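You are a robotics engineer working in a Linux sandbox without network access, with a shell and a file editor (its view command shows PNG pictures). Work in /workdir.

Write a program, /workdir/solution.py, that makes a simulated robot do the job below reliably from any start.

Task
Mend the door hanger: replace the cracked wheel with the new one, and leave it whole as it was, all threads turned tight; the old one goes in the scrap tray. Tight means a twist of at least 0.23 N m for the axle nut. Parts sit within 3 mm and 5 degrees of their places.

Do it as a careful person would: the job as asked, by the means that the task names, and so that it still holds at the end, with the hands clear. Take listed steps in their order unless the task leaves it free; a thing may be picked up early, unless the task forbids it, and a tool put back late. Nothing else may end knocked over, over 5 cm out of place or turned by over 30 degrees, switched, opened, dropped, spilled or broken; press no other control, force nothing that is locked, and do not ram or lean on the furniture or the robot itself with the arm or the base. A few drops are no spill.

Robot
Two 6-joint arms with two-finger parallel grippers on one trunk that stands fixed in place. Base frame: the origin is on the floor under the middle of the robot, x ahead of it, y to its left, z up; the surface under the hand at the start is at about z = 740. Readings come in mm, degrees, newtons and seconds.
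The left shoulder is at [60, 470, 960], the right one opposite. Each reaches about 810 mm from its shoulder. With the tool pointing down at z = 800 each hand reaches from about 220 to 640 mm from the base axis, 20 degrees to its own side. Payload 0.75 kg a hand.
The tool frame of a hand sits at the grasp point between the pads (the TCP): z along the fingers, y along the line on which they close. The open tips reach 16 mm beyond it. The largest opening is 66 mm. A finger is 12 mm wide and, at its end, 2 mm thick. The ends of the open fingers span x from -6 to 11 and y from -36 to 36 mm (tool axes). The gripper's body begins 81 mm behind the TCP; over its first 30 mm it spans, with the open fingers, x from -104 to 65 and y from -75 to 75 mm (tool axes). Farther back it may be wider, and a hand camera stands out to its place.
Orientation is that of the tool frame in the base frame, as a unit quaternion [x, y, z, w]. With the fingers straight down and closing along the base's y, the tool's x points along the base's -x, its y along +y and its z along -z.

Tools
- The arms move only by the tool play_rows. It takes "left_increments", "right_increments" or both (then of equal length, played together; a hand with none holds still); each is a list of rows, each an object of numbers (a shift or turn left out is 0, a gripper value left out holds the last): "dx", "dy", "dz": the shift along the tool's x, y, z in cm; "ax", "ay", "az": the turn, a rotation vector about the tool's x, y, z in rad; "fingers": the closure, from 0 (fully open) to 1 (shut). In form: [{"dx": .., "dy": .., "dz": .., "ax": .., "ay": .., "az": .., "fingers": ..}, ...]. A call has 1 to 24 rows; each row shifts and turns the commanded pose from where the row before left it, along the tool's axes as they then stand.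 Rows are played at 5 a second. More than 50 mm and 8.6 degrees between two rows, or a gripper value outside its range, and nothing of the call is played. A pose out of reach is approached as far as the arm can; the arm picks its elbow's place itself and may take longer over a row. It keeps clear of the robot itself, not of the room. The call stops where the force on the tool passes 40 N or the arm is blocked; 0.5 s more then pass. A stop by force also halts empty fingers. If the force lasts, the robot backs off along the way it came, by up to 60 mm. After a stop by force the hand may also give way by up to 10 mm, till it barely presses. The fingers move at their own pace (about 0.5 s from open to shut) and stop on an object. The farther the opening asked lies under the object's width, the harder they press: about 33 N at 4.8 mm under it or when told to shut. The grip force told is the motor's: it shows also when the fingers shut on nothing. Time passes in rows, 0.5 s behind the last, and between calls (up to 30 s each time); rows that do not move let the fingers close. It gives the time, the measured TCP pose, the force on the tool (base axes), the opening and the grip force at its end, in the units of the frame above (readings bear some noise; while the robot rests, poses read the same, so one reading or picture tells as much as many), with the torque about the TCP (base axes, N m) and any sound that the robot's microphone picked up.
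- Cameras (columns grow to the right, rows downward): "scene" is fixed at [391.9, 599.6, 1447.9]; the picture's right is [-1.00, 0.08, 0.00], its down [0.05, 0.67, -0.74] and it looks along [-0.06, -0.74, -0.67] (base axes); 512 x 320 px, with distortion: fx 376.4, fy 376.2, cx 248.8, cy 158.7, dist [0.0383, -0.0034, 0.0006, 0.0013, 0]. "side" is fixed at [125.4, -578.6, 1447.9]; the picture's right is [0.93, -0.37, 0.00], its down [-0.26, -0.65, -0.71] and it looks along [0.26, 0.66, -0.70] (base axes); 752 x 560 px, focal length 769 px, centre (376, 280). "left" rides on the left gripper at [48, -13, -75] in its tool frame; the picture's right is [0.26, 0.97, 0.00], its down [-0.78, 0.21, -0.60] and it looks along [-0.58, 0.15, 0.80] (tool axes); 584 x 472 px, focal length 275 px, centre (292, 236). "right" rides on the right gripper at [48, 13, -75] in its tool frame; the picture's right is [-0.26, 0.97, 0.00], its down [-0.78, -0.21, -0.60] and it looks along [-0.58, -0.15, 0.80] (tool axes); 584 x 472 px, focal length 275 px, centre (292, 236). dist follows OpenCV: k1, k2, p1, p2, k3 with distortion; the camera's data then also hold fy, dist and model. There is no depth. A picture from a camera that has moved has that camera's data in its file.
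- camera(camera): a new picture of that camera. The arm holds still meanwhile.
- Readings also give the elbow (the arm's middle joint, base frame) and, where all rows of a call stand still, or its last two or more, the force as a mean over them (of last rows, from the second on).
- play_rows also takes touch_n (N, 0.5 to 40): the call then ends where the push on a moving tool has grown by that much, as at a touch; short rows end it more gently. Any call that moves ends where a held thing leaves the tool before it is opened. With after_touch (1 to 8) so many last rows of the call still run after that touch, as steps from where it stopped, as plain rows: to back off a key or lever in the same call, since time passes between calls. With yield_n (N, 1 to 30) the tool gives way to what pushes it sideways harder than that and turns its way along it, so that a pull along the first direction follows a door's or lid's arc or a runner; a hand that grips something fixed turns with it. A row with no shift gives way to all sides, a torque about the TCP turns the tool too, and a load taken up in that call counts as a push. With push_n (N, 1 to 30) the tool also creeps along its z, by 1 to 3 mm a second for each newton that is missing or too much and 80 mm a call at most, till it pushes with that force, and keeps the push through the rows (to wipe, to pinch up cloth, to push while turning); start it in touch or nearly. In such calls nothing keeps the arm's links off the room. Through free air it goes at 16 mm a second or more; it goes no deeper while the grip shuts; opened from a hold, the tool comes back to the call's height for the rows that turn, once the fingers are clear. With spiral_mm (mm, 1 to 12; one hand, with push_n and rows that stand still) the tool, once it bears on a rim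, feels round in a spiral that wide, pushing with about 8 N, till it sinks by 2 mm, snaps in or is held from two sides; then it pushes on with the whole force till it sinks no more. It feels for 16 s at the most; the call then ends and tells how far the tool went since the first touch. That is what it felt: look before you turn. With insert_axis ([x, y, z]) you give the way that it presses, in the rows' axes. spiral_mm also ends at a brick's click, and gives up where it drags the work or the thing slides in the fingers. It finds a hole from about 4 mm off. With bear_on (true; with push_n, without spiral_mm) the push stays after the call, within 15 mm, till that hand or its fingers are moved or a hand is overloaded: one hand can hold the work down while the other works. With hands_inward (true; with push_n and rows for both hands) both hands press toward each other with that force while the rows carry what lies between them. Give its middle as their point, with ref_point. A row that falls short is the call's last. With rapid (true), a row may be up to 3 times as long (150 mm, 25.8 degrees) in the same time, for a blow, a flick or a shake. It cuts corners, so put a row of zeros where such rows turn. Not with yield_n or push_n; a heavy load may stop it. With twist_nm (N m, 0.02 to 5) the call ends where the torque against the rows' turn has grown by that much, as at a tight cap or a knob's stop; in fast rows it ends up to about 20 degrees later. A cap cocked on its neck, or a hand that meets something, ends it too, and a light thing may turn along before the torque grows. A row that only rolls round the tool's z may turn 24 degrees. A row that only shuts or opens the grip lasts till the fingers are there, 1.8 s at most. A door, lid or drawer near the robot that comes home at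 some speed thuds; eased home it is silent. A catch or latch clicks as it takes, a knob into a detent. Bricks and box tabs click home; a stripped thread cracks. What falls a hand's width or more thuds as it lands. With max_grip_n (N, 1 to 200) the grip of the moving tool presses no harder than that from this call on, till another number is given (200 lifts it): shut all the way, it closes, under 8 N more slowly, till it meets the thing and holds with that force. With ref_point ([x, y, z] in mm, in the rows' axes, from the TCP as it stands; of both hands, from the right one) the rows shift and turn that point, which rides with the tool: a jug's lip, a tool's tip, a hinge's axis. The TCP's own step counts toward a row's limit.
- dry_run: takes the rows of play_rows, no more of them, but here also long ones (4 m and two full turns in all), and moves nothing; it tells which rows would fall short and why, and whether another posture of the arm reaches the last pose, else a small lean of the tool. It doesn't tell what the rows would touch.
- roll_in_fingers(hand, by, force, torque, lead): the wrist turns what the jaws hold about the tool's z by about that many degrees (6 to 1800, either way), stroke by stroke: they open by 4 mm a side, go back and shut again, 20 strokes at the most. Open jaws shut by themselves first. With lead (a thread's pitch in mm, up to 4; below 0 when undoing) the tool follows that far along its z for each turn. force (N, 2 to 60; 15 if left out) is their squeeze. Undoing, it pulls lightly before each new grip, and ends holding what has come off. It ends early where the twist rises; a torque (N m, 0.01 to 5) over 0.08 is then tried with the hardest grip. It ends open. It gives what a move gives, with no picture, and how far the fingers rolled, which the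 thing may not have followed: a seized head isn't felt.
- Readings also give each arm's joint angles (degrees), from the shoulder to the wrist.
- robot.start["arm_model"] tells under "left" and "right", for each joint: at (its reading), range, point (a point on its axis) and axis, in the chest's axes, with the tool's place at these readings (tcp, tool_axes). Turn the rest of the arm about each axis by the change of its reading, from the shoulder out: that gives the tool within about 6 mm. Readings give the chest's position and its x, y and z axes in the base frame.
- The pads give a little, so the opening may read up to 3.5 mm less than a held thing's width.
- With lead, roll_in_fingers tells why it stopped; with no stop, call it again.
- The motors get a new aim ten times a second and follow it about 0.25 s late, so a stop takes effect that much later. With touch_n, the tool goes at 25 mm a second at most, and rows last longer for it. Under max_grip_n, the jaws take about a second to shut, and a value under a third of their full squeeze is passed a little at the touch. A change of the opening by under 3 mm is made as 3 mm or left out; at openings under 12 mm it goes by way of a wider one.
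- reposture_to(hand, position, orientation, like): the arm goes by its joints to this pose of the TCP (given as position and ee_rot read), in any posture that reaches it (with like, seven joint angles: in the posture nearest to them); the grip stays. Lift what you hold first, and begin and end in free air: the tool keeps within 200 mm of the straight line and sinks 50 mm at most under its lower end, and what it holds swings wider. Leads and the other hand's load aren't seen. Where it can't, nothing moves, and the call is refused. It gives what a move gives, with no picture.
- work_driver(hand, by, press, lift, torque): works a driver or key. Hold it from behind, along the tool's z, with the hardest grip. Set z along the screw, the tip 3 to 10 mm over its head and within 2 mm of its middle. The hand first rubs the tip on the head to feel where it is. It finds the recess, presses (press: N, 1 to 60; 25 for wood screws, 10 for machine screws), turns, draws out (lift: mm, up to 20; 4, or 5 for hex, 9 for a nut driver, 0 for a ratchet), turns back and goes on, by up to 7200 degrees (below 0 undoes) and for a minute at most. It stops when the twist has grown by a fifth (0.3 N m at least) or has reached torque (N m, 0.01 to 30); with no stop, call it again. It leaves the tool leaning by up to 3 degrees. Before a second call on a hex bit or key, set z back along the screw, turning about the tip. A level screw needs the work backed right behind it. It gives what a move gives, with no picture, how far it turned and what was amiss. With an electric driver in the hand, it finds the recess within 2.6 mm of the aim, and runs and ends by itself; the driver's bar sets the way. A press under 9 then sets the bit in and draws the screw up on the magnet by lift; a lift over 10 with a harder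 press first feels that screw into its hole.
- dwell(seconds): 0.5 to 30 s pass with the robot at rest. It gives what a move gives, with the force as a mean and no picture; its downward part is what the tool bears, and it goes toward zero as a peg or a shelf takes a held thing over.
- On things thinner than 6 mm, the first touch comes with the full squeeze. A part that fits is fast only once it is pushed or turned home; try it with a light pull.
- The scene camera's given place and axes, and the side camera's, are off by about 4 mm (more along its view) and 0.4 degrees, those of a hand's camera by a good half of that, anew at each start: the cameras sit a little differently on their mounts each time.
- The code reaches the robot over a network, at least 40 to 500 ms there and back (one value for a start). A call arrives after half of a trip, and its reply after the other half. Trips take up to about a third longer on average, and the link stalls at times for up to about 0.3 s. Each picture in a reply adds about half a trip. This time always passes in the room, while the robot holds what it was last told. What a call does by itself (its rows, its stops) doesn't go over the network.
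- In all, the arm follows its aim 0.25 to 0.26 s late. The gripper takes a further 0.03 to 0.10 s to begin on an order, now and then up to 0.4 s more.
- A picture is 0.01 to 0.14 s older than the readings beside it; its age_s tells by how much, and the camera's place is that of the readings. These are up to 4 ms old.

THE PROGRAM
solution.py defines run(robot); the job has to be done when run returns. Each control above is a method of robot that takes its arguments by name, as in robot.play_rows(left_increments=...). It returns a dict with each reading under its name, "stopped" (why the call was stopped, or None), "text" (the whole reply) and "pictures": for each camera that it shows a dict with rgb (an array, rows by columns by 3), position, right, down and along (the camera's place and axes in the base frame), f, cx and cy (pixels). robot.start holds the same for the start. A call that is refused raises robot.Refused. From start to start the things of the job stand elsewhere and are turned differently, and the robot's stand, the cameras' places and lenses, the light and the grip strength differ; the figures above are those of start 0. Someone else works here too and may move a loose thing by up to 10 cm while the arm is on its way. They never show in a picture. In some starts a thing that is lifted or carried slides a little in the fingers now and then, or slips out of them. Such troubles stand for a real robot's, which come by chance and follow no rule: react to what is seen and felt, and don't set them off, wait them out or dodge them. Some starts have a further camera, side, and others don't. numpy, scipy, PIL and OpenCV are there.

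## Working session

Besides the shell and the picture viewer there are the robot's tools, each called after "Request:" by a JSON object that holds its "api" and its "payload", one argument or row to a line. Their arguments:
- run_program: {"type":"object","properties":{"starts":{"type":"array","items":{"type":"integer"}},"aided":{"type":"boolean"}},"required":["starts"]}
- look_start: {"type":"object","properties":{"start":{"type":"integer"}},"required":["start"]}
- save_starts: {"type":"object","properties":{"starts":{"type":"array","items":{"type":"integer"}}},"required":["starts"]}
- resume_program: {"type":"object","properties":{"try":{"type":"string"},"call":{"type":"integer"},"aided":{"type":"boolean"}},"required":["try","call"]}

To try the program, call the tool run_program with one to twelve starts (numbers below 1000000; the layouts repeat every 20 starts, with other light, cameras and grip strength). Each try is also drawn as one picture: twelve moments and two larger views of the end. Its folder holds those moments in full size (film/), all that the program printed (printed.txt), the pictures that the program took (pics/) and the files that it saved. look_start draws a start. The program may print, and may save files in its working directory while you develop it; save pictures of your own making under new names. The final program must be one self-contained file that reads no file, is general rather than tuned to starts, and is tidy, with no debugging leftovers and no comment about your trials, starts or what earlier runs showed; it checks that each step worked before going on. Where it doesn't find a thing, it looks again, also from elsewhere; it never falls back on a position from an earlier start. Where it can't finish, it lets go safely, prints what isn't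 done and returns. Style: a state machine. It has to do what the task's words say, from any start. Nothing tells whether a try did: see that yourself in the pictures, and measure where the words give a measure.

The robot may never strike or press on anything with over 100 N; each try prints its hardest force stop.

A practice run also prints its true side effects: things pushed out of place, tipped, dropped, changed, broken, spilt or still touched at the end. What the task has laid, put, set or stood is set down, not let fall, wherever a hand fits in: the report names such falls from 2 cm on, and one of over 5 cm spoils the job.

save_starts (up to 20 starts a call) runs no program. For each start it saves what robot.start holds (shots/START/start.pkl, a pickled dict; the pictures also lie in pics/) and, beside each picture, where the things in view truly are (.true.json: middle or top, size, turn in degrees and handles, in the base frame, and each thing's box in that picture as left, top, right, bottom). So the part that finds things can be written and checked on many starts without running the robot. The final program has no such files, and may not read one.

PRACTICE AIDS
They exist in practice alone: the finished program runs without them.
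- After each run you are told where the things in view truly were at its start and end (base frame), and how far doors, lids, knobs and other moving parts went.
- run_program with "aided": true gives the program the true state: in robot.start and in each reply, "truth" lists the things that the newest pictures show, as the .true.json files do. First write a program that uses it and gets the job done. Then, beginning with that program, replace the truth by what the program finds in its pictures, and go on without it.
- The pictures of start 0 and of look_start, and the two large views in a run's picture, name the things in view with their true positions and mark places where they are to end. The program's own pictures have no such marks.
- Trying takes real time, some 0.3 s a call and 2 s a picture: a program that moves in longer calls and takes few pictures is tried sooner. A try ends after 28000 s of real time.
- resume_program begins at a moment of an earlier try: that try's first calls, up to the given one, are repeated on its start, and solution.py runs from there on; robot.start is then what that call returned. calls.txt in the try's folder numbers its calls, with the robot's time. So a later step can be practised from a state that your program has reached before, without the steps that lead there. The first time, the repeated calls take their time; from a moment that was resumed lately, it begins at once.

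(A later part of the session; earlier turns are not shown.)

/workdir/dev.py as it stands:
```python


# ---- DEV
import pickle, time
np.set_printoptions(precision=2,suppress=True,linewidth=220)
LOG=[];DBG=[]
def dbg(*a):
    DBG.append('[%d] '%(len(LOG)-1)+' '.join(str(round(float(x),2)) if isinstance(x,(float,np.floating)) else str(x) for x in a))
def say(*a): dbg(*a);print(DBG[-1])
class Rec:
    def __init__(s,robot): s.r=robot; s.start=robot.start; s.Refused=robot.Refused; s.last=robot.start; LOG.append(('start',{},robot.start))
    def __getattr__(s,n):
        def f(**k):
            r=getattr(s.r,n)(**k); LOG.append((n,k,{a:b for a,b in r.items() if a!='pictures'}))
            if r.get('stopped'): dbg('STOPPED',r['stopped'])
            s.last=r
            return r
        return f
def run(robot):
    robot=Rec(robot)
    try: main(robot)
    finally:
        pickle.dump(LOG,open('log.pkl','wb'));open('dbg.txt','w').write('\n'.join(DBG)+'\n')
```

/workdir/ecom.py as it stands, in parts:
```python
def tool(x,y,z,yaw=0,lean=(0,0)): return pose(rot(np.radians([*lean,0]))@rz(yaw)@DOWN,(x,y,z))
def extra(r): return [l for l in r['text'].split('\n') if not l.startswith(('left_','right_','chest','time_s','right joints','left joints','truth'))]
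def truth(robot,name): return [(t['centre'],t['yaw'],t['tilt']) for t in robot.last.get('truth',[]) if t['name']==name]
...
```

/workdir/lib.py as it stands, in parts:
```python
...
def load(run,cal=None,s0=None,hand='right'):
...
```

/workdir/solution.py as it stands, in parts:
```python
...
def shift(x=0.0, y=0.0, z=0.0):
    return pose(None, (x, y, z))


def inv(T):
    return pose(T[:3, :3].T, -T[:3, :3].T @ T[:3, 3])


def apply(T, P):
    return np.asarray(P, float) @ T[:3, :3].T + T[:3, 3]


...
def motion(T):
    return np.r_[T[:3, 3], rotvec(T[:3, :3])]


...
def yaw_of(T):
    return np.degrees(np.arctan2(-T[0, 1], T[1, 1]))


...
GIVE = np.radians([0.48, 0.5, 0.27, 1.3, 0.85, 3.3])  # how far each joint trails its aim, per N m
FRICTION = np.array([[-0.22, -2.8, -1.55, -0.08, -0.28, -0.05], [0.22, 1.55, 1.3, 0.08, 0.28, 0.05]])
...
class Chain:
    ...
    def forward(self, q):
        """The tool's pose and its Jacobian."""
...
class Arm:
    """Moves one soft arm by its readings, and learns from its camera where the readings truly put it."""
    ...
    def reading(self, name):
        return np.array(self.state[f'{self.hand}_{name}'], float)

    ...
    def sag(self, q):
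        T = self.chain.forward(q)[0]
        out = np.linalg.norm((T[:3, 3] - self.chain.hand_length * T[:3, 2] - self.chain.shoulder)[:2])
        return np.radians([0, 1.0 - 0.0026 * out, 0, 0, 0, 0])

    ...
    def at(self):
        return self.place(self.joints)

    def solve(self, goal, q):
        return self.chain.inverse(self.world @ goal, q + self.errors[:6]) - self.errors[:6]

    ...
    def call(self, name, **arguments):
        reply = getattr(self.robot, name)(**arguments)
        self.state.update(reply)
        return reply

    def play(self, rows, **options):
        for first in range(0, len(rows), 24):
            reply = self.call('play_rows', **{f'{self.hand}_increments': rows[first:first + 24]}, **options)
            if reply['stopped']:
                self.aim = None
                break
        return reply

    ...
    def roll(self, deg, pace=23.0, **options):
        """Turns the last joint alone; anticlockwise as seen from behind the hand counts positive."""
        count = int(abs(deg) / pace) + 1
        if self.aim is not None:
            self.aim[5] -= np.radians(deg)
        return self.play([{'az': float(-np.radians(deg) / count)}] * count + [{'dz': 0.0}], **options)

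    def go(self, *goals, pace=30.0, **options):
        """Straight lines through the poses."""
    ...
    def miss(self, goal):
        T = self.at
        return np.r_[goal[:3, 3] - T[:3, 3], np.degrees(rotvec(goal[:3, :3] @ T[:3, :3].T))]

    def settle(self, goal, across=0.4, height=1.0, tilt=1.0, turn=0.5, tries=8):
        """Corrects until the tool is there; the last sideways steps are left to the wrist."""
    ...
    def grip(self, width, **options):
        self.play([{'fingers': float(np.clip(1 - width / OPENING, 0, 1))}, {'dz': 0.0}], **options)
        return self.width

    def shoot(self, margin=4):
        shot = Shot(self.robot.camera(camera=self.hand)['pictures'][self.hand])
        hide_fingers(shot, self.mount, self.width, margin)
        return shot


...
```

View /workdir/v/m1.png

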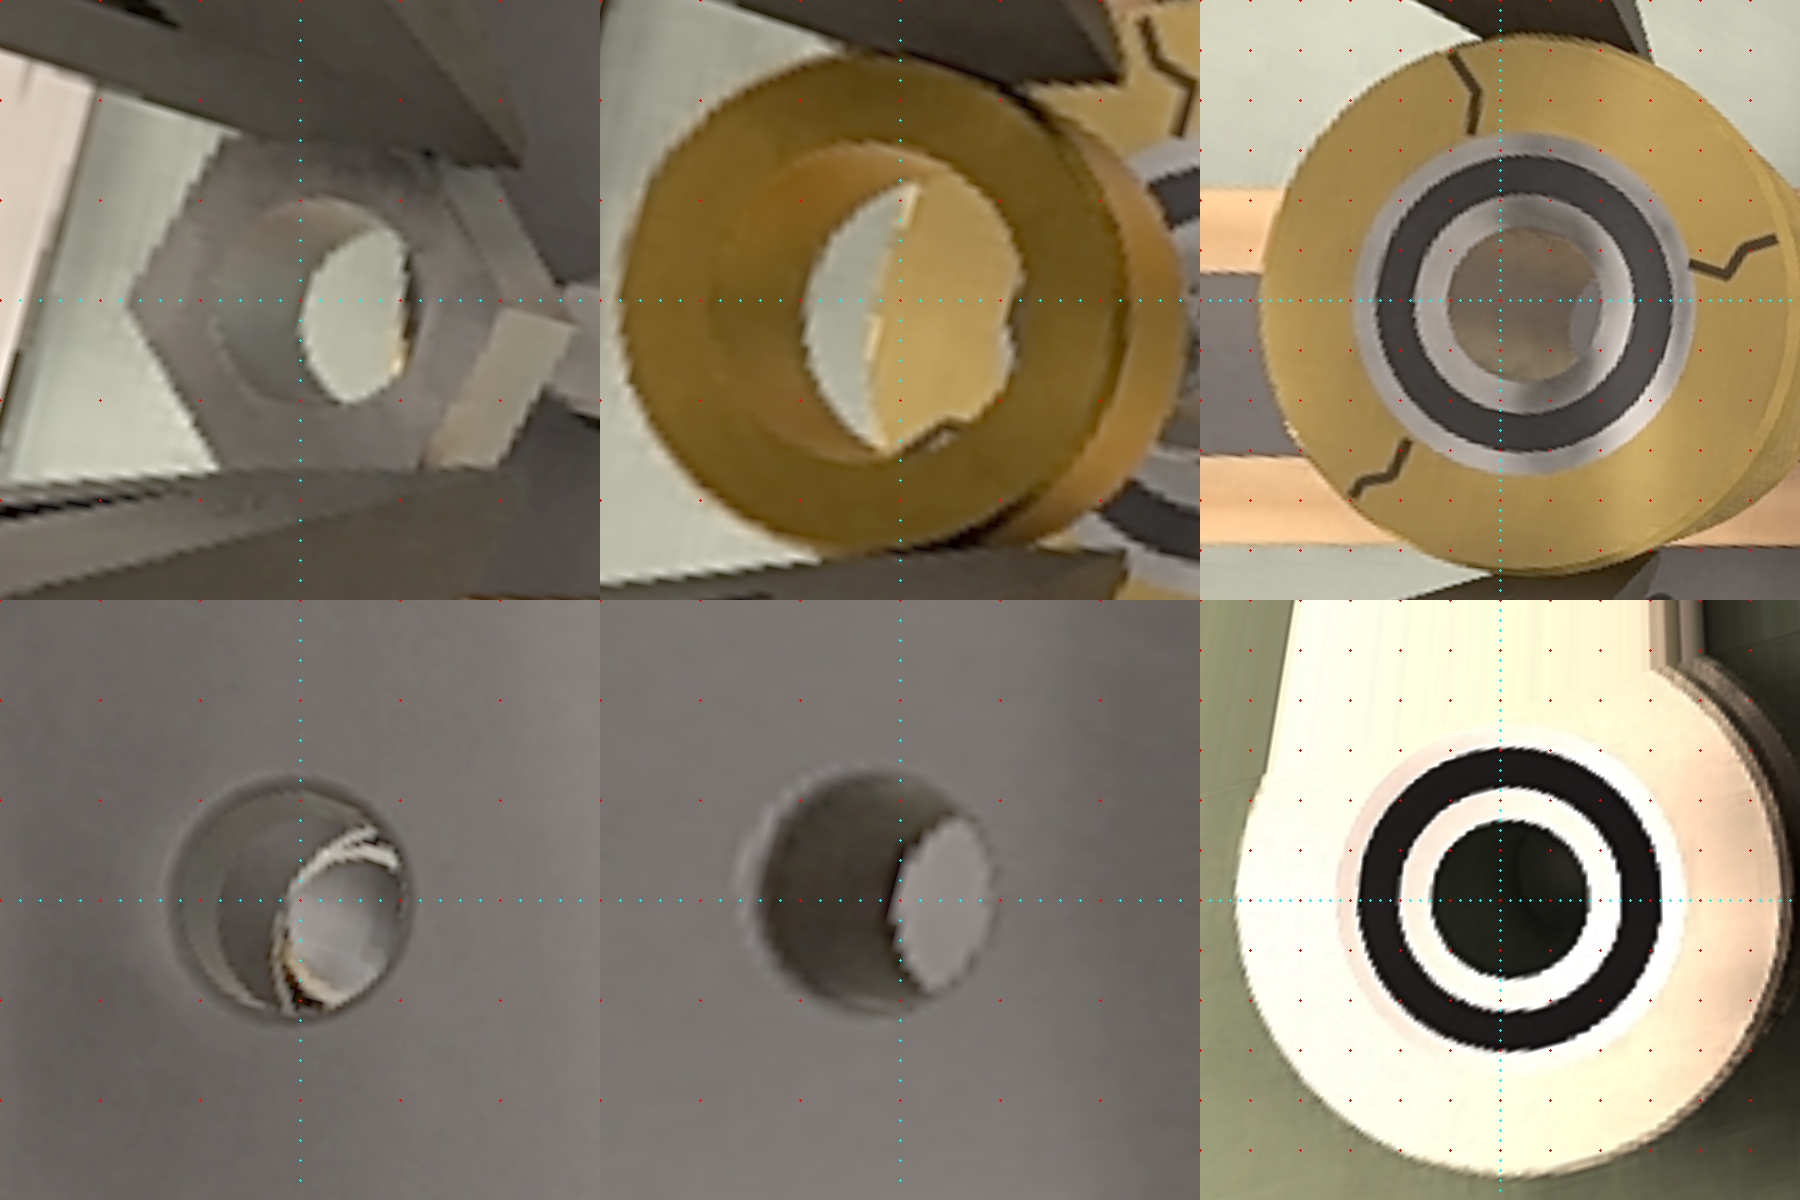

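```bash
cd /workdir && cat >> ecom.py <<'EOF'
def resume(robot,run='012_start0'):
    s0=pickle.load(open(f'/workdir/runs/{run}/log.pkl','rb'))[0][2]
    robot.start=s0;st=dict(s0);a=Arm(robot,'right',st);a.play([{'dz':0.}])
    a.errors,a.mount,a.cov=pickle.load(open(f'/workdir/runs/{run}/cal.pkl','rb'))
    a.belief=a.errors.copy()
    return a
EOF
cat > e10.py <<'EOF'
def main(robot):
    a=resume(robot)
    def show(k): say(k,a.at[:3,3],yaw_of(a.at),a.width,a.reading('wrist_force'),a.reading('wrist_torque'),truth(robot,'axle nut')[1:],truth(robot,'hanger strap'),extra(robot.last))
    G=tool(0,-64,114,120);a.settle(G);show('over')
    a.go(tool(0,-64,109,120),pace=1.5);show('down')
    for i in range(6):
        a.roll(-30);show('roll')
    p=a.at;a.go(shift(0,0,4)@p);show('pull');a.go(p)
    for i in range(1,14):
        a.grip(32);a.roll(180)
        G=tool(0,-64,max(100.5,109-.75*i),120);ok=a.settle(G,across=1,height=1.2,turn=2)
        w=a.grip(0)
        r=a.roll(-180,pace=23 if i<10 else 8,twist_nm=.3);show(i)
        if r['stopped']: break
    for i in range(8):
        a.roll(-2);show('more')
    a.grip(32);show('open');a.shoot()
EOF
cat src/[a-d]_*.py dev.py ecom.py e10.py > solution.py
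```

```text
(no output)
```

Request:
{"api": "resume_program", "payload": {
  "try": "012_start0",
  "call": 99,
  "aided": true
}}

```text
start 0: the program ran to its end; ended at 354 s after 120 calls; force stops 0; side effects: none; picture: runs/015_start0/film.png
truly, at the start (base frame, mm): new wheel middle [397.0, -204.0, 751.0], turned 19.0 degrees; cheek plate middle [470.0, -177.0, 818.0], turned -90.0 degrees; axle nut middle [470.0, -145.0, 826.0], turned -90.0 degrees; axle nut middle [470.0, -209.0, 826.0], turned -90.0 degrees; cracked wheel middle [470.0, -145.0, 794.0], turned -90.0 degrees; scrap top [355.0, 138.0, 744.0], turned -96.0 degrees; scrap tray middle [355.0, 138.0, 754.0], turned -96.0 degrees; star knob middle [340.0, 249.0, 754.0], turned 0.0 degrees; thumb nut middle [267.0, 242.0, 749.0], turned 0.0 degrees; brass liner middle [420.0, 259.0, 762.0], turned 0.0 degrees; drill bushing middle [480.0, 259.0, 763.0], turned 0.0 degrees; hanger strap middle [470.0, -93.0, 801.0], turned -90.0 degrees; brass liner middle [420.0, 321.0, 762.0], turned 0.0 degrees; star knob middle [340.0, 329.0, 754.0], turned 0.0 degrees; thick washer middle [270.0, 305.0, 744.0], turned 0.0 degrees; stop pin middle [540.0, 259.0, 772.0], turned 0.0 degrees
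truly, at the end (base frame, mm): new wheel middle [397.0, -204.0, 751.0], turned 19.0 degrees; cheek plate middle [469.0, -177.0, 818.0], turned -91.0 degrees; axle nut middle [469.0, -145.0, 826.0], turned -90.0 degrees; axle nut middle [469.0, -209.0, 826.0], turned 11.0 degrees; cracked wheel middle [470.0, -145.0, 794.0], turned -91.0 degrees; scrap top [355.0, 138.0, 744.0], turned -96.0 degrees; hanger strap middle [470.0, -93.0, 801.0], turned -90.0 degrees; combination spanner middle [283.0, -180.0, 757.0], turned -88.0 degrees; spanner rest middle [283.0, -180.0, 747.0], turned -88.0 degrees; leaflet middle [692.0, -88.0, 873.0], turned -106.0 degrees; star knob middle [340.0, 329.0, 754.0], turned 0.0 degrees; nylon liner middle [348.0, -470.0, 748.0], turned -115.0 degrees; keeper bar middle [305.0, 445.0, 751.0], turned -78.0 degrees; thick washer middle [270.0, 365.0, 744.0], turned 0.0 degrees; brass liner middle [420.0, 321.0, 762.0], turned 0.0 degrees; thick washer middle [270.0, 305.0, 744.0], turned 0.0 degrees
.0, 830.0], -90.0, 0)] [([470.0, -93.0, 801.0], -90.0, 0)] []
[77] 6 [ -0.34 -64.19 104.88] -59.04 16.1 [0.9 2.3 0.1] [-0.18  0.01  0.1 ] [([469.0, -209.0, 830.0], 91.0, 0)] [([470.0, -93.0, 801.0], -90.0, 0)] []
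[83] 7 [ -1.53 -64.05 103.08] -59.7 16.1 [11.2 10.4  0.3] [-0.08  0.26  0.02] [([468.0, -209.0, 829.0], -89.0, 0)] [([469.0, -93.0, 801.0], -91.0, 0)] []
[95] 8 [ -2.35 -63.49 101.55] -59.05 16.1 [ 1.6  0.8 -5.1] [-0.17  0.18  0.06] [([468.0, -209.0, 828.0], 91.0, 0)] [([469.0, -93.0, 801.0], -91.0, 0)] []
[100] 9 [ -0.37 -63.66 102.91] -59.96 16.1 [ 2.3  2.3 -2.3] [ 0.15 -0.03 -0.01] [([470.0, -209.0, 827.0], -90.0, 0)] [([470.0, -93.0, 801.0], -90.0, 0)] []
[105] 10 [  1.11 -64.58 101.42] -59.58 16.1 [2.1 1.5 6.2] [-0.24  0.34  0.07] [([470.0, -209.0, 826.0], 91.0, 0)] [([470.0, -93.0, 801.0], -90.0, 0)] []
[110] 11 [ -0.4  -64.49 100.51] 40.57 16.3 [ 1.2  0.8 -0.2] [-0.01 -0.06  0.04] [([469.0, -209.0, 826.0], 14.0, 0)] [([470.0, -93.0, 801.0], -90.0, 0)] ['stopped in row 12 (right hand): the torque grew by the amount asked; the commanded pose is now the measured one']
[111] more [ -0.35 -64.42 100.56] 40.28 16.2 [-1.7 -2.6 -1.1] [ 0.25 -0.18  0.43] [([469.0, -209.0, 826.0], 13.0, 0)] [([470.0, -93.0, 801.0], -90.0, 0)] []
[112] more [ -0.58 -64.56 100.63] 38.29 16.3 [-3.9 -3.  -1.8] [ 0.14 -0.28  0.41] [([469.0, -209.0, 826.0], 13.0, 0)] [([470.0, -93.0, 801.0], -90.0, 0)] []
[113] more [ -0.65 -64.58 100.62] 36.4 16.3 [-8.5 -6.3 -3.1] [ 0.05 -0.36  0.42] [([469.0, -209.0, 826.0], 13.0, 0)] [([470.0, -93.0, 801.0], -90.0, 0)] []
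[114] more [ -0.8  -64.8  100.61] 34.43 16.6 [ 0.2 -1.3  2.1] [ 0.15 -0.02  0.38] [([469.0, -209.0, 826.0], 12.0, 0)] [([470.0, -93.0, 801.0], -90.0, 0)] []
[115] more [ -0.93 -64.87 100.58] 32.43 16.8 [-5.1 -3.7  0.9] [ 0.17 -0.1   0.42] [([469.0, -209.0, 826.0], 12.0, 0)] [([470.0, -93.0, 801.0], -90.0, 0)] []
[116] more [ -1.11 -64.98 100.49] 30.23 16.9 [7.1 5.4 6.1] [-0.36  0.38  0.41] [([469.0, -209.0, 826.0], 12.0, 0)] [([470.0, -93.0, 801.0], -90.0, 0)] []
[117] more [ -1.28 -64.97 100.59] 28.29 17.2 [2.1 2.  4.7] [-0.15  0.13  0.41] [([469.0, -209.0, 826.0], 11.0, 0)] [([470.0, -93.0, 801.0], -90.0, 0)] []
[118] more [ -1.43 -65.16 100.55] 26.46 17.2 [2.1 1.1 4.4] [-0.13  0.16  0.43] [([469.0, -209.0, 826.0], 11.0, 0)] [([470.0, -93.0, 801.0], -90.0, 0)] []
[119] open [ -0.37 -64.09 100.44] 24.7 32.2 [-2.  -0.8 -0.8] [ 0.09 -0.22  0.  ] [([469.0, -209.0, 826.0], 11.0, 0)] [([470.0, -93.0, 801.0], -90.0, 0)] []
```

```bash
cd /workdir && head -16 runs/015_start0/printed.txt | cut -c1-220
```

```text
[9] over [  0.32 -62.87 114.44] 119.94 16.1 [-3.9 -2.5  1.4] [ 0.17 -0.13  0.01] [([470.0, -208.0, 840.0], -90.0, 1)] [([470.0, -93.0, 801.0], -90.0, 0)] []
[10] down [ -0.73 -64.3  109.19] 119.91 16.1 [3.1 2.4 5.4] [-0.25  0.4  -0.05] [([469.0, -209.0, 835.0], -90.0, 0)] [([470.0, -93.0, 801.0], -90.0, 0)] []
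[11] roll [ -0.57 -64.41 109.06] 90.8 16.1 [0.9 1.9 3.4] [-0.23  0.12  0.1 ] [([469.0, -210.0, 835.0], -119.0, 0)] [([470.0, -93.0, 801.0], -90.0, 0)] []
[12] roll [ -0.51 -64.38 109.01] 60.62 16.1 [-4.8 -3.   0.5] [ 0.15 -0.24  0.04] [([469.0, -210.0, 834.0], -149.0, 0)] [([470.0, -93.0, 801.0], -90.0, 0)] []
[13] roll [ -0.56 -64.42 108.58] 30.43 16.1 [-7.  -4.7 -0.2] [ 0.29 -0.37  0.05] [([469.0, -210.0, 834.0], -180.0, 0)] [([470.0, -93.0, 801.0], -90.0, 0)] []
[14] roll [ -0.38 -64.73 108.5 ] 0.38 16.1 [3.7 2.2 4.6] [-0.11  0.25 -0.01] [([469.0, -209.0, 834.0], 150.0, 0)] [([470.0, -93.0, 801.0], -90.0, 0)] []
[15] roll [ -0.4  -64.77 108.38] -29.27 16.1 [ 0.3 -0.1  4.7] [-0.13 -0.05  0.1 ] [([469.0, -210.0, 834.0], 121.0, 0)] [([470.0, -93.0, 801.0], -90.0, 0)] []
[16] roll [ -0.43 -64.92 108.22] -59.65 16.1 [0.5 0.2 4.3] [ 0.25 -0.34  0.05] [([469.0, -209.0, 834.0], 90.0, 0)] [([470.0, -93.0, 801.0], -90.0, 0)] []
[17] pull [ -0.83 -64.38 110.  ] -59.73 16.1 [ -4.2  -1.9 -11.6] [ 0.08 -0.41  0.04] [([469.0, -209.0, 836.0], 90.0, 0)] [([470.0, -93.0, 801.0], -90.0, 0)] []
[28] 1 [ -1.01 -64.49 108.04] -59.62 16.1 [ 0.3  0.5 -2. ] [ 0.06 -0.13  0.09] [([468.0, -209.0, 834.0], -89.0, 0)] [([469.0, -93.0, 801.0], -91.0, 0)] []
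[39] 2 [  0.73 -64.35 106.85] -59.83 16.1 [0.2 0.1 0.8] [-0.17  0.17  0.01] [([470.0, -209.0, 833.0], 91.0, 0)] [([470.0, -93.0, 801.0], -90.0, 0)] []
[49] 3 [  0.19 -64.24 104.91] -59.6 16.1 [6.4 4.2 4.6] [-0.15  0.29 -0.04] [([470.0, -210.0, 832.0], -90.0, 0)] [([470.0, -93.0, 801.0], -90.0, 0)] []
[61] 4 [  0.62 -64.96 104.07] -59.86 16.1 [-3.5 -3.6  2.8] [ 0.09 -0.01  0.01] [([470.0, -209.0, 831.0], 90.0, 0)] [([470.0, -93.0, 801.0], -90.0, 0)] []
[73] 5 [ -0.04 -64.51 105.33] -59.66 16.1 [4.7 2.  0.7] [-0.1   0.37  0.01] [([469.0, -209.0, 830.0], -90.0, 0)] [([470.0, -93.0, 801.0], -90.0, 0)] []
[77] 6 [ -0.34 -64.19 104.88] -59.04 16.1 [0.9 2.3 0.1] [-0.18  0.01  0.1 ] [([469.0, -209.0, 830.0], 91.0, 0)] [([470.0, -93.0, 801.0], -90.0, 0)] []
[83] 7 [ -1.53 -64.05 103.08] -59.7 16.1 [11.2 10.4  0.3] [-0.08  0.26  0.02] [([468.0, -209.0, 829.0], -89.0, 0)] [([469.0, -93.0, 801.0], -91.0, 0)] []
```

```bash
cd /workdir && sed -n '270,276p' runs/014_start0/calls.txt; cat > e11.py <<'EOF'
def main(robot):
    a=resume(robot)
    def show(k): say(k,apply(a.at,[0,0,20]),a.miss(tool(0,0,0,90))[3:],a.width,a.reading('wrist_force'),truth(robot,'cracked wheel'),truth(robot,'hanger strap'),extra(robot.last))
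    show('start')
    for dx,dy in ((0,0),(.7,0),(-.7,0),(0,.7),(0,-.7),(1.4,0),(-1.4,0),(0,1.4),(0,-1.4),(2.1,0),(-2.1,0),(0,2.1),(0,-2.1)):
        a.go(tool(0,0,99,90),pace=4);a.settle(tool(dx,dy,99,90),.3,1.5);show(('over',dx,dy))
        if dx==dy: a.shoot()
        a.go(shift(0,0,-9)@a.at,pace=3);show('   down')
    a.go(tool(0,0,99,90),pace=4);a.settle(tool(1.5,1.5,99,90),.3,1.5);show('spiral')
    a.play([{'dz':0.}]*4,push_n=4,spiral_mm=3);show('spiraled');a.aim=None
    a.go(tool(0,0,99,90),pace=4);a.settle(tool(0,0,99,90),.3,1.5)
    T=a.chain.forward(a.aim)[0]
    for d in ((0,0,0),(0,2,0),(0,0,-10),(0,0,-20),(0,0,-30)):
        G=shift(*d)@T
        try: a.call('reposture_to',hand='right',position=G[:3,3].tolist(),orientation=Rotation.from_matrix(G[:3,:3]).as_quat().tolist());show(('repo',d,robot.last['time_s']))
        except robot.Refused as e: say('refused',d,e)
EOF
cat src/[a-d]_*.py dev.py ecom.py e11.py > solution.py
```

```text
270 430.1 s camera
271 432.1 s play_rows
272 432.4 s camera
273 437.6 s play_rows
274 437.9 s camera
275 441.4 s play_rows
276 442.7 s play_rows
```

Request:
{"api": "resume_program", "payload": {
  "try": "014_start0",
  "call": 273,
  "aided": true
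}}

```text
start 0: the program ran to its end; ended at 675 s after 157 calls; force stops 4, the hardest at 55 N; side effects: none; picture: runs/016_start0/film.png
truly, at the start (base frame, mm): new wheel middle [397.0, -204.0, 751.0], turned 19.0 degrees; cheek plate middle [470.0, -177.0, 818.0], turned -90.0 degrees; axle nut middle [470.0, -145.0, 826.0], turned -90.0 degrees; axle nut middle [470.0, -209.0, 826.0], turned -90.0 degrees; cracked wheel middle [470.0, -145.0, 794.0], turned -90.0 degrees; scrap top [355.0, 138.0, 744.0], turned -96.0 degrees; scrap tray middle [355.0, 138.0, 754.0], turned -96.0 degrees; star knob middle [340.0, 249.0, 754.0], turned 0.0 degrees; thumb nut middle [267.0, 242.0, 749.0], turned 0.0 degrees; brass liner middle [420.0, 259.0, 762.0], turned 0.0 degrees; drill bushing middle [480.0, 259.0, 763.0], turned 0.0 degrees; hanger strap middle [470.0, -93.0, 801.0], turned -90.0 degrees; brass liner middle [420.0, 321.0, 762.0], turned 0.0 degrees; star knob middle [340.0, 329.0, 754.0], turned 0.0 degrees; thick washer middle [270.0, 305.0, 744.0], turned 0.0 degrees; stop pin middle [540.0, 259.0, 772.0], turned 0.0 degrees
truly, at the end (base frame, mm): new wheel middle [397.0, -204.0, 751.0], turned 19.0 degrees; brass collar middle [471.0, -144.0, 809.0], turned -91.0 degrees; cheek plate middle [390.0, -6.0, 744.0], turned -91.0 degrees; axle nut middle [385.0, -94.0, 744.0], turned -31.0 degrees; axle nut middle [383.0, -134.0, 744.0], turned 150.0 degrees; cracked wheel middle [471.0, -145.0, 794.0], turned -91.0 degrees; scrap top [355.0, 138.0, 744.0], turned -96.0 degrees; hanger strap middle [471.0, -92.0, 801.0], turned -90.0 degrees; combination spanner middle [283.0, -180.0, 757.0], turned -88.0 degrees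; leaflet middle [692.0, -88.0, 873.0], turned -106.0 degrees; spanner rest middle [283.0, -180.0, 747.0], turned -88.0 degrees; star knob middle [340.0, 329.0, 754.0], turned 0.0 degrees; keeper bar middle [305.0, 445.0, 751.0], turned -78.0 degrees; thick washer middle [270.0, 365.0, 744.0], turned 0.0 degrees; brass liner middle [420.0, 321.0, 762.0], turned 0.0 degrees; thick washer middle [270.0, 305.0, 744.0], turned 0.0 degrees
-10.9   6.4] [([471.0, -144.0, 794.0], -91.0, 0)] [([471.0, -92.0, 801.0], -90.0, 0)] ['stops so far: 2, the hardest at 40 N']
[123]    down [ 5.24  6.36 86.57] [-1.5   1.51  0.2 ] 0.0 [ 3.9  2.5 15.5] [([471.0, -144.0, 794.0], -91.0, 0)] [([471.0, -92.0, 801.0], -90.0, 0)] ['stops so far: 2, the hardest at 40 N']
[132] ('over', 0, -2.1) [ 0.81  1.47 86.58] [-0.66  0.79 -0.45] 0.0 [4.4 8.4 9. ] [([470.0, -145.0, 794.0], -91.0, 0)] [([470.0, -93.0, 801.0], -90.0, 0)] ['stops so far: 2, the hardest at 40 N']
[133]    down [ 0.84  1.01 86.73] [-0.5   0.76 -0.4 ] 0.0 [-9.4 -4.4  9.8] [([470.0, -145.0, 794.0], -91.0, 0)] [([470.0, -93.0, 801.0], -90.0, 0)] ['stops so far: 2, the hardest at 40 N']
[142] spiral [ 3.76  3.35 86.72] [-0.52  0.77 -0.09] 0.0 [-4.9 -5.   6.8] [([470.0, -145.0, 794.0], -91.0, 0)] [([470.0, -93.0, 801.0], -90.0, 0)] ['stops so far: 2, the hardest at 40 N']
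[143] spiraled [ 2.47  1.9  86.8 ] [-0.04  0.29 -0.51] 0.0 [10.8  7.2  6.5] [([471.0, -144.0, 794.0], -91.0, 0)] [([471.0, -92.0, 801.0], -90.0, 0)] ['the right tool went since the first touch: [-1.2, -1.3, -0.1]', 'stops so far: 2, the hardest at 40 N']
[153] ('repo', (0, 0, 0), 670.8) [ 2.84  1.97 86.64] [-0.72  0.86  0.04] 0.0 [ 0.1 -0.4 14.4] [([471.0, -145.0, 794.0], -91.0, 0)] [([470.0, -92.0, 801.0], -90.0, 0)] ['stops so far: 2, the hardest at 40 N']
[154] ('repo', (0, 2, 0), 671.7) [ 2.9   1.87 86.71] [-0.53  0.77 -0.01] 0.0 [-5.3 -6.5 13.3] [([471.0, -145.0, 794.0], -91.0, 0)] [([470.0, -92.0, 801.0], -90.0, 0)] ['stops so far: 2, the hardest at 40 N']
[155] ('repo', (0, 0, -10), 672.7) [ 3.18  1.85 86.44] [-0.57  0.92 -0.03] 0.0 [ 6.1  4.9 29.2] [([471.0, -145.0, 794.0], -91.0, 0)] [([470.0, -92.0, 801.0], -90.0, 0)] ['stops so far: 2, the hardest at 40 N']
[156] ('repo', (0, 0, -20), 674.0) [ 4.88  1.39 87.13] [-0.84  1.45  0.1 ] 0.0 [-1.5 -2.2 -0.7] [([471.0, -145.0, 794.0], -91.0, 0)] [([470.0, -92.0, 801.0], -90.0, 0)] ['stops so far: 3, the hardest at 44 N', 'stopped (right hand): the force on the tool passed its limit at 44 N (the readings are from after the stop); the commanded pose is now the measured one']
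[157] ('repo', (0, 0, -30), 675.4) [ 5.58  1.72 86.77] [-1.05  1.71  0.14] 1.5 [-6.7 -3.9 -0.1] [([471.0, -145.0, 794.0], -91.0, 0)] [([471.0, -92.0, 801.0], -90.0, 0)] ['stops so far: 4, the hardest at 55 N', 'stopped (right hand): the force on the tool passed its limit at 55 N (the readings are from after the stop); the commanded pose is now the measured one']
```

```bash
cd /workdir && cat > e12.py <<'EOF'
def main(robot):
    st=dict(robot.start);a=Arm(robot,'right',st);l=Arm(robot,'left',st)
    A=[t for t in robot.start['truth'] if t['name']=='cracked wheel'][0]['centre']
    a.belief[6:8]=a.errors[6:8]=A[:2]
    l.go(tool(300,380,310))
    lead=GIVE*FRICTION*.9
    def put(aim):
        T=a.chain.forward(aim)[0];like=np.zeros(7);like[a.chain.used]=np.degrees(aim)
        a.call('reposture_to',hand='right',position=T[:3,3].tolist(),orientation=Rotation.from_matrix(T[:3,:3]).as_quat().tolist(),like=like.tolist());a.aim=aim
    def step(goal,wrist=False):
        q=a.joints;g=a.solve(goal,q)
        if wrist:
            m=a.miss(goal);J=a.chain.forward(q)[1];g=q+np.r_[0,0,0,np.linalg.solve(J[[0,1,5],3:],np.r_[m[:2],np.radians(m[5])])]
        d=g-q;still=np.abs(d)<np.radians([.015,.03,.03,.02,.02,.1])
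        aim=np.where(still,q+lead.mean(0),g+np.where(d>0,lead[1],lead[0]))+a.sag(g)
        put(aim);q2=a.joints;left=aim-a.sag(g)-q2
        for j in range(6):
            if not still[j]:
                k=int(d[j]>0)
                if abs(q2[j]-q[j])>np.radians(.02) or abs(left[j])>abs(lead[k,j]): lead[k,j]=left[j]
        dbg('   want',np.degrees(d),'got',np.degrees(q2-q),'left',np.degrees(left),'miss',a.miss(goal)[:3],robot.last['time_s'])
    rng=np.random.default_rng(1)
    for i in range(8):
        G=tool(*rng.normal(0,8,2),125+rng.normal(0,3),rng.uniform(-30,90));a.go(shift(-30,0,20)@G,G)
        ms=[]
        for k in range(5): step(G,k>2);ms.append(np.hypot(*a.miss(G)[:2]))
        p=a.at;a.call('dwell',seconds=1);c=(a.at-p)[:3,3];p=a.at
        if i%2: step(shift(0,0,-6)@p)
        else:
            g=a.solve(shift(0,0,-6)@p,a.joints);d=g-a.joints;aim=g+a.sag(g)+np.where(np.abs(d)<.0005,lead.mean(0),np.where(d>0,lead[1],lead[0]))
            s=motion(inv(a.chain.forward(a.aim)[0])@a.chain.forward(aim)[0]);a.aim=aim
            a.play([dict(zip(('dx','dy','dz','ax','ay','az'),map(float,s/[10,10,10,1,1,1]))),{'dz':0.}])
        say(i,np.array(ms),'creep',c,'repo' if i%2 else 'rows',(a.at-p)[:3,3],np.degrees(lead).ravel())
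EOF
cat src/[a-d]_*.py dev.py ecom.py e12.py > solution.py
```

```text
(no output)
```

Request:
{"api": "run_program", "payload": {
  "starts": [0,6],
  "aided": true
}}

```text
start 0: the program ran to its end; ended at 89 s after 65 calls; force stops 0; side effects: none; picture: runs/017_start0/film.png
truly, at the start (base frame, mm): new wheel middle [397.0, -204.0, 751.0], turned 19.0 degrees; cheek plate middle [470.0, -177.0, 818.0], turned -90.0 degrees; axle nut middle [470.0, -145.0, 826.0], turned -90.0 degrees; axle nut middle [470.0, -209.0, 826.0], turned -90.0 degrees; cracked wheel middle [470.0, -145.0, 794.0], turned -90.0 degrees; scrap top [355.0, 138.0, 744.0], turned -96.0 degrees; scrap tray middle [355.0, 138.0, 754.0], turned -96.0 degrees; star knob middle [340.0, 249.0, 754.0], turned 0.0 degrees; thumb nut middle [267.0, 242.0, 749.0], turned 0.0 degrees; brass liner middle [420.0, 259.0, 762.0], turned 0.0 degrees; drill bushing middle [480.0, 259.0, 763.0], turned 0.0 degrees; hanger strap middle [470.0, -93.0, 801.0], turned -90.0 degrees; brass liner middle [420.0, 321.0, 762.0], turned 0.0 degrees; star knob middle [340.0, 329.0, 754.0], turned 0.0 degrees; thick washer middle [270.0, 305.0, 744.0], turned 0.0 degrees; stop pin middle [540.0, 259.0, 772.0], turned 0.0 degrees
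truly, at the end (base frame, mm): new wheel middle [397.0, -204.0, 751.0], turned 19.0 degrees; cheek plate middle [470.0, -177.0, 818.0], turned -90.0 degrees; axle nut middle [470.0, -145.0, 826.0], turned -90.0 degrees; axle nut middle [470.0, -209.0, 826.0], turned -90.0 degrees; cracked wheel middle [470.0, -145.0, 794.0], turned -90.0 degrees; scrap top [355.0, 138.0, 744.0], turned -96.0 degrees; hanger strap middle [470.0, -93.0, 801.0], turned -90.0 degrees; combination spanner middle [283.0, -180.0, 757.0], turned -88.0 degrees; leaflet middle [692.0, -88.0, 873.0], turned -106.0 degrees; spanner rest middle [283.0, -180.0, 747.0], turned -88.0 degrees; star knob middle [340.0, 329.0, 754.0], turned 0.0 degrees; thick washer middle [270.0, 365.0, 744.0], turned 0.0 degrees; brass liner middle [420.0, 321.0, 762.0], turned 0.0 degrees; thick washer middle [270.0, 305.0, 744.0], turned 0.0 degrees; star knob middle [340.0, 249.0, 754.0], turned 0.0 degrees; scrap tray middle [355.0, 138.0, 754.0], turned -96.0 degrees
[9] 0 [0.82 2.15 2.24 0.29 0.4 ] creep [-0.34 -0.28 -0.21] rows [-1.66 -1.19 -8.52] [-0.01 -2.41 -0.57  0.08 -0.17 -0.15  0.14  0.13  0.32  0.17  0.08  0.17]
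[17] 1 [1.54 0.42 1.36 1.01 0.46] creep [-0.17 -0.21  0.16] repo [-1.57 -1.31 -6.75] [-0.14 -2.64 -0.63  0.08 -0.24 -0.15  0.2   0.06  0.11  0.17  0.2   0.17]
[25] 2 [0.2  1.45 0.51 0.92 0.81] creep [-0.08 -0.   -0.13] rows [-0.42 -0.82 -8.17] [-0.1  -2.64 -0.65 -0.   -0.08  0.06  0.19  0.07  0.11  0.15  0.09  0.08]
[33] 3 [0.56 1.31 0.71 0.3  0.27] creep [0.52 0.21 0.66] repo [ 0.66  0.64 -3.86] [-0.02 -2.58 -0.53  0.11 -0.15 -0.18  0.11  0.02 -0.13  0.05 -0.26  0.17]
[41] 4 [0.67 0.35 0.85 0.8  0.85] creep [ 0.08 -0.07  0.07] rows [ 0.86 -0.28 -6.03] [-0.02 -2.74 -0.46 -0.38 -0.3  -0.13  0.18 -0.06  0.05  0.05  0.07  0.43]
[49] 5 [0.86 0.35 1.11 0.03 0.1 ] creep [-0.18 -0.16 -0.13] repo [ 0.23  0.12 -4.73] [-0.15 -2.28 -0.58 -0.12 -0.22 -0.12  0.18  0.19 -0.01  0.2   0.23  0.43]
[57] 6 [0.81 0.94 0.57 0.11 0.23] creep [ 0.18  0.15 -0.1 ] rows [ 0.95  0.71 -3.56] [-0.24 -2.33 -0.58 -0.09 -0.14 -0.21  0.16 -0.07 -0.15  0.17 -0.03  0.33]
[65] 7 [0.88 1.06 0.83 0.58 0.54] creep [0.11 0.04 0.17] repo [ 0.31  0.3  -4.97] [-0.1  -2.43 -0.58 -0.01 -0.3  -0.05  0.1   0.03 -0.    0.16  0.1   0.23]

start 6: the program crashed; ended at 22 s after 14 calls; force stops 0; side effects: none; picture: runs/017_start6/film.png
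truly, at the start (base frame, mm): new wheel middle [322.0, -224.0, 751.0], turned 172.0 degrees; cheek plate middle [470.0, -77.0, 818.0], turned -90.0 degrees; axle nut middle [470.0, -45.0, 826.0], turned -90.0 degrees; axle nut middle [470.0, -109.0, 826.0], turned -90.0 degrees; cracked wheel middle [470.0, -45.0, 794.0], turned -90.0 degrees; scrap top [369.0, 194.0, 744.0], turned -99.0 degrees; combination spanner middle [356.0, -43.0, 757.0], turned -60.0 degrees; spanner rest middle [356.0, -43.0, 747.0], turned -60.0 degrees; hanger strap middle [470.0, 7.0, 801.0], turned -90.0 degrees; nylon liner middle [348.0, -370.0, 748.0], turned -115.0 degrees; bolt guide middle [480.0, -360.0, 751.0], turned -84.0 degrees; scrap tray middle [369.0, 194.0, 754.0], turned -99.0 degrees; bolt guide middle [490.0, -425.0, 751.0], turned -94.0 degrees; nylon liner middle [360.0, -445.0, 748.0], turned -75.0 degrees; leaflet middle [727.0, -36.0, 873.0], turned -97.0 degrees; thumb nut middle [267.0, 342.0, 749.0], turned 0.0 degrees
truly, at the end (base frame, mm): brass collar middle [469.0, -46.0, 779.0], turned -91.0 degrees; new wheel middle [322.0, -224.0, 751.0], turned 172.0 degrees; brass collar middle [469.0, -46.0, 809.0], turned -91.0 degrees; cheek plate middle [469.0, -77.0, 818.0], turned -91.0 degrees; axle nut middle [469.0, -45.0, 826.0], turned -91.0 degrees; axle nut middle [468.0, -109.0, 826.0], turned -91.0 degrees; cracked wheel middle [469.0, -46.0, 794.0], turned -91.0 degrees; scrap top [369.0, 194.0, 744.0], turned -99.0 degrees; nylon liner middle [348.0, -370.0, 748.0], turned -115.0 degrees; nylon liner middle [360.0, -445.0, 748.0], turned -75.0 degrees; combination spanner middle [356.0, -43.0, 757.0], turned -60.0 degrees; bolt guide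 middle [480.0, -360.0, 751.0], turned -84.0 degrees; spanner rest middle [356.0, -43.0, 747.0], turned -60.0 degrees; bolt guide middle [490.0, -425.0, 751.0], turned -94.0 degrees; star knob middle [340.0, 349.0, 754.0], turned 0.0 degrees; star knob middle [340.0, 429.0, 754.0], turned 0.0 degrees
[9] 0 [ 2.6   2.68  4.07 19.32 17.35] creep [-0.39 -0.72  0.22] rows [-7.24 -7.09 -7.76] [ -0.04  -2.01 -17.99  -0.01   1.54  -0.15   0.09   8.07   1.2   -0.02   5.98   0.15]
Traceback (most recent call last):
  File "solution.py", line 638, in run
    try: main(robot)
         ~~~~^^^^^^^
  File "solution.py", line 694, in main
    for k in range(5): step(G,k>2);ms.append(np.hypot(*a.miss(G)[:2]))
                       ~~~~^^^^^^^
  File "solution.py", line 684, in step
    put(aim);q2=a.joints;left=aim-a.sag(g)-q2
    ~~~^^^^^
  File "solution.py", line 677, in put
    a.call('reposture_to',hand='right',position=T[:3,3].tolist(),orientation=Rotation.from_matrix(T[:3,:3]).as_quat().tolist(),like=like.tolist());a.aim=aim
    ~~~~~~^^^^^^^^^^^^^^^^^^^^^^^^^^^^^^^^^^^^^^^^^^^^^^^^^^^^^^^^^^^^^^^^^^^^^^^^^^^^^^^^^^^^^^^^^^^^^^^^^^^^^^^^^^^^^^^^^^^^^^^^^^^^^^^^^^^^^^^^
  File "solution.py", line 526, in call
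    reply = getattr(self.robot, name)(**arguments)
  File "solution.py", line 631, in f
    r=getattr(s.r,n)(**k); LOG.append((n,k,{a:b for a,b in r.items() if a!='pictures'}))
Refused: it found no way there; nothing moved
```

```bash
cd /workdir && grep want runs/017_start0/dbg.txt | head -24 | cut -c1-210; echo;  grep want runs/017_start6/dbg.txt | head -5 | cut -c1-210
```

```text
[3]    want [-0.02  0.19  0.   -0.12 -0.11  0.03] got [-0.1   0.76  0.09  0.01 -0.29 -0.1 ] left [-0.01  0.13 -0.12 -0.23 -0.04  0.1 ] miss [0.41 0.71 5.67] 8.0
[4]    want [ 0.08 -0.57 -0.08 -0.13  0.18  0.13] got [ 0.06  0.02  0.03 -0.3   0.31  0.11] left [ 0.12 -1.85 -0.49 -0.06  0.08  0.17] miss [1.08 1.86 6.01] 9.0
[5]    want [ 0.02 -0.59 -0.11  0.17 -0.13  0.02] got [ 0.   -0.03 -0.03  0.    0.09  0.  ] left [ 0.14 -2.41 -0.57  0.26 -0.26  0.01] miss [1.2  1.9  5.57] 9.9
[6]    want [ 0.    0.    0.    0.22 -0.61 -0.01] got [-0.   -0.02  0.08  0.31 -0.69 -0.02] left [ 0.06 -1.12 -0.21  0.17 -0.17  0.03] miss [ 0.23 -0.18  5.78] 10.9
[7]    want [ 0.    0.    0.   -0.08 -0.02  0.  ] got [ 0.01 -0.04  0.03 -0.23 -0.01 -0.  ] left [ 0.05 -1.11 -0.15  0.08 -0.04  0.01] miss [-0.15  0.37  5.58] 11.9
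[11]    want [-0.17  0.35 -0.35  0.01  0.3   0.08] got [-0.    0.07 -0.12 -0.    0.09 -0.  ] left [-0.19  0.4  -0.8   0.13  0.29  0.01] miss [ 0.92 -1.24 -1.38] 19.3
[12]    want [-0.17  0.27 -0.23  0.01  0.21  0.08] got [-0.21  0.62 -0.4   0.17  0.39 -0.01] left [-0.14  0.06 -0.63 -0.04  0.11  0.02] miss [0.4  0.14 2.36] 20.3
[13]    want [ 0.04 -0.35  0.17 -0.16 -0.18  0.08] got [-0.02 -0.12  0.22  0.    0.02 -0.  ] left [ 0.2  -2.64  0.26 -0.08 -0.38  0.02] miss [1.06 0.85 2.34] 21.3
[14]    want [ 0.    0.    0.    0.01 -0.39 -0.02] got [ 0.03 -0.09  0.19  0.01 -0.91  0.  ] left [-0.   -1.2  -0.38  0.12  0.13  0.01] miss [-0.62 -0.8   2.51] 22.2
[15]    want [ 0.    0.    0.   -0.08  0.28  0.03] got [-0.   -0.01 -0.01  0.01  0.19 -0.  ] left [ 0.03 -1.28 -0.18 -0.    0.2   0.01] miss [-0.14 -0.44  2.39] 23.2
[17]    want [ 0.    0.4   0.45  0.   -0.86 -0.  ] got [-0.01  0.4   0.6   0.01 -0.49 -0.  ] left [ 0.04  0.06  0.11  0.12 -0.24  0.01] miss [1.57 1.31 0.75] 25.9
[19]    want [ 0.08  0.32 -0.19 -0.   -0.09 -0.3 ] got [-0.02  0.31 -0.17  0.28 -0.06 -0.39] left [ 0.3   0.07 -0.65 -0.15 -0.27 -0.06] miss [ 0.15  0.12 -0.03] 29.0
[20]    want [ 0.1   0.02 -0.02 -0.28 -0.03  0.09] got [ 0.21 -0.01 -0.01 -0.19 -0.22 -0.12] left [ 0.19 -1.27 -0.26 -0.   -0.08  0.18] miss [ 0.34 -1.42 -0.16] 30.0
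[21]    want [-0.11  0.02 -0.01 -0.09  0.18  0.21] got [-0.15  0.01 -0.01 -0.09  0.29  0.31] left [-0.1  -1.3  -0.26 -0.    0.09  0.08] miss [ 0.06  0.51 -0.09] 31.0
[22]    want [ 0.    0.    0.    0.11 -0.1  -0.17] got [-0.03 -0.   -0.01  0.    0.1  -0.01] left [ 0.07 -1.28 -0.26  0.27 -0.29 -0.22] miss [ 0.13  0.91 -0.16] 31.9
[23]    want [ 0.    0.    0.    0.19 -0.19 -0.22] got [ 0.   -0.01  0.01  0.31 -0.4  -0.49] left [ 0.04 -1.28 -0.28  0.15 -0.08  0.06] miss [-0.31 -0.75 -0.18] 32.9
[27]    want [-0.01 -0.31  0.19  0.1  -0.07  0.14] got [ 0.01 -0.37  0.09  0.2   0.18 -0.01] left [ 0.04 -2.58  0.22  0.05 -0.32  0.23] miss [ 0.49 -0.27 -1.04] 38.7
[28]    want [-0.02  0.06  0.11 -0.1  -0.24  0.15] got [-0.11 -0.1   0.7  -0.01 -0.7   0.21] left [-0.02  0.23 -0.38 -0.1   0.14  0.17] miss [0.66 1.13 1.55] 39.7
[29]    want [ 0.09  0.16 -0.6  -0.1   0.46 -0.06] got [ 0.16  0.47 -0.72 -0.31  0.69  0.21] left [ 0.11 -0.09 -0.53  0.11 -0.14 -0.1 ] miss [0.53 0.47 2.22] 40.7
[30]    want [ 0.    0.    0.    0.01 -0.2  -0.13] got [ 0.02  0.04 -0.15  0.02 -0.07  0.  ] left [ 0.03 -1.37 -0.31  0.06  0.   -0.08] miss [-0.06 -0.29  1.85] 41.6
[31]    want [ 0.    0.    0.   -0.06  0.07 -0.1 ] got [ 0.   -0.02 -0.03 -0.01  0.19  0.  ] left [ 0.05 -1.31 -0.42  0.06 -0.26 -0.18] miss [0.27 0.01 1.5 ] 42.6
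[33]    want [-0.    0.42  0.44 -0.   -0.86  0.  ] got [ 0.01  0.32  0.19 -0.01 -0.7   0.  ] left [ 0.04  0.02 -0.13  0.09 -0.15 -0.01] miss [-0.66 -0.64 -2.14] 45.3
[35]    want [ 0.02  0.39 -0.44 -0.17  0.33 -0.24] got [-0.05  0.47 -0.51  0.01  0.2  -0.3 ] left [ 0.18 -0.06 -0.46 -0.07 -0.13 -0.13] miss [-0.51 -0.44  0.36] 48.6
[36]    want [ 0.06 -0.08  0.07 -0.19  0.13  0.05] got [ 0.04 -0.   -0.01 -0.02  0.19 -0.09] left [ 0.2  -2.66 -0.05 -0.06 -0.19  0.12] miss [ 0.14 -0.32  0.26] 49.6

[3]    want [ 0.05 -1.04  2.28  0.06 -0.91  0.01] got [ 0.03 -0.29  1.4  -0.03 -0.31  0.01] left [ 0.12 -2.01  1.2   0.18 -0.81 -0.01] miss [1.38 2.2  3.46] 7.5
[4]    want [ 0.02  0.64 -1.92  0.09  0.82  0.  ] got [ 0.05  0.28 -0.22  0.12  0.08  0.01] left [ 0.09  1.06 -2.07  0.14  0.96 -0.01] miss [2.15 1.61 5.19] 8.4
[5]    want [ -0.03   6.19 -13.46  -0.04   6.68  -0.01] got [-0.08 -0.82  2.46  0.01 -1.28 -0.1 ] left [ -0.04   8.07 -17.99  -0.14   8.91   0.1 ] miss [2.54 3.18 9.49] 9.2
[6]    want [ 0.    0.    0.    0.11 -1.16  0.05] got [-0.    1.21 -4.56  0.27 -3.52  0.09] left [ 0.03  1.82 -3.83 -0.02  1.54 -0.09] miss [-12.98 -14.31  -2.71] 10.1
[7]    want [ 0.    0.    0.   -0.15  5.57 -0.02] got [ 0.01  0.42  2.21 -0.28  8.5  -0.1 ] left [  0.01   2.6  -10.6   -0.01   5.98   0.1 ] miss [11.75 12.76 13.44] 11.0
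```

```bash
cd /workdir && cat > e11.py <<'EOF'
def main(robot):
    a=resume(robot)
    def park(x,y,h,yaw,w):
        p=a.at;a.go(shift(0,0,135-p[2,3])@p);a.go(tool(x,y,135,yaw),tool(x,y,h+8,yaw));say(a.width,extra(robot.last));a.settle(tool(x,y,h+.5,yaw),2,.7,2,3);a.grip(w);a.go(tool(x,y,135,yaw))
    assert a.width>30
    park(-80,130,17,90,50)
    a.go(tool(0,0,135,0),width=40);a.go(tool(0,0,95,0));a.settle(tool(0,0,83,0));say('collar',a.grip(0))
    a.go(tool(0,0,120,0),pace=3);assert a.width>20
    park(-75,-130,18,0,40)
    a.go(tool(0,0,135,90),width=66);a.go(tool(0,0,90,90));a.settle(tool(0,0,85,90));a.go(tool(0,0,65,90),pace=5);a.settle(tool(0,0,65,90));say('wheel',a.grip(0),a.at[:3,3])
    a.go(tool(0,0,125,90),pace=3);assert a.width>50
    def show(k): say(k,apply(a.at,[0,0,20]),a.miss(tool(0,0,0,90))[3:],a.width,a.reading('wrist_force')[2],truth(robot,'cracked wheel'),truth(robot,'hanger strap'),extra(robot.last));assert a.width>50
    show('start')
    for dx,dy in ((0,0),(.7,0),(-.7,0),(0,.7),(0,-.7),(1.4,0),(-1.4,0),(0,1.4),(0,-1.4),(2.1,0),(-2.1,0),(0,2.1),(0,-2.1)):
        a.go(tool(0,0,100,90),pace=4);a.settle(tool(dx,dy,100,90),.4,2);show(('over',dx,dy))
        if dx==dy: a.shoot()
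        a.go(shift(0,0,-10)@a.at,pace=4);show('   down')
    for dx,dy in ((1.5,1.5),(-1.5,1.5),(0,-2)):
        a.go(tool(0,0,100,90),pace=4);a.settle(tool(dx,dy,99,90),.4,2);show('spiral')
        a.play([{'dz':0.}]*4,push_n=4,spiral_mm=3);show(('spiraled',robot.last['time_s']));a.aim=None
EOF
cat src/[a-d]_*.py dev.py ecom.py e11.py > solution.py; sed -n '215,218p' runs/014_start0/calls.txt
```

```text
215 352.8 s camera
216 356.3 s play_rows
217 356.5 s camera
218 358.9 s play_rows
```

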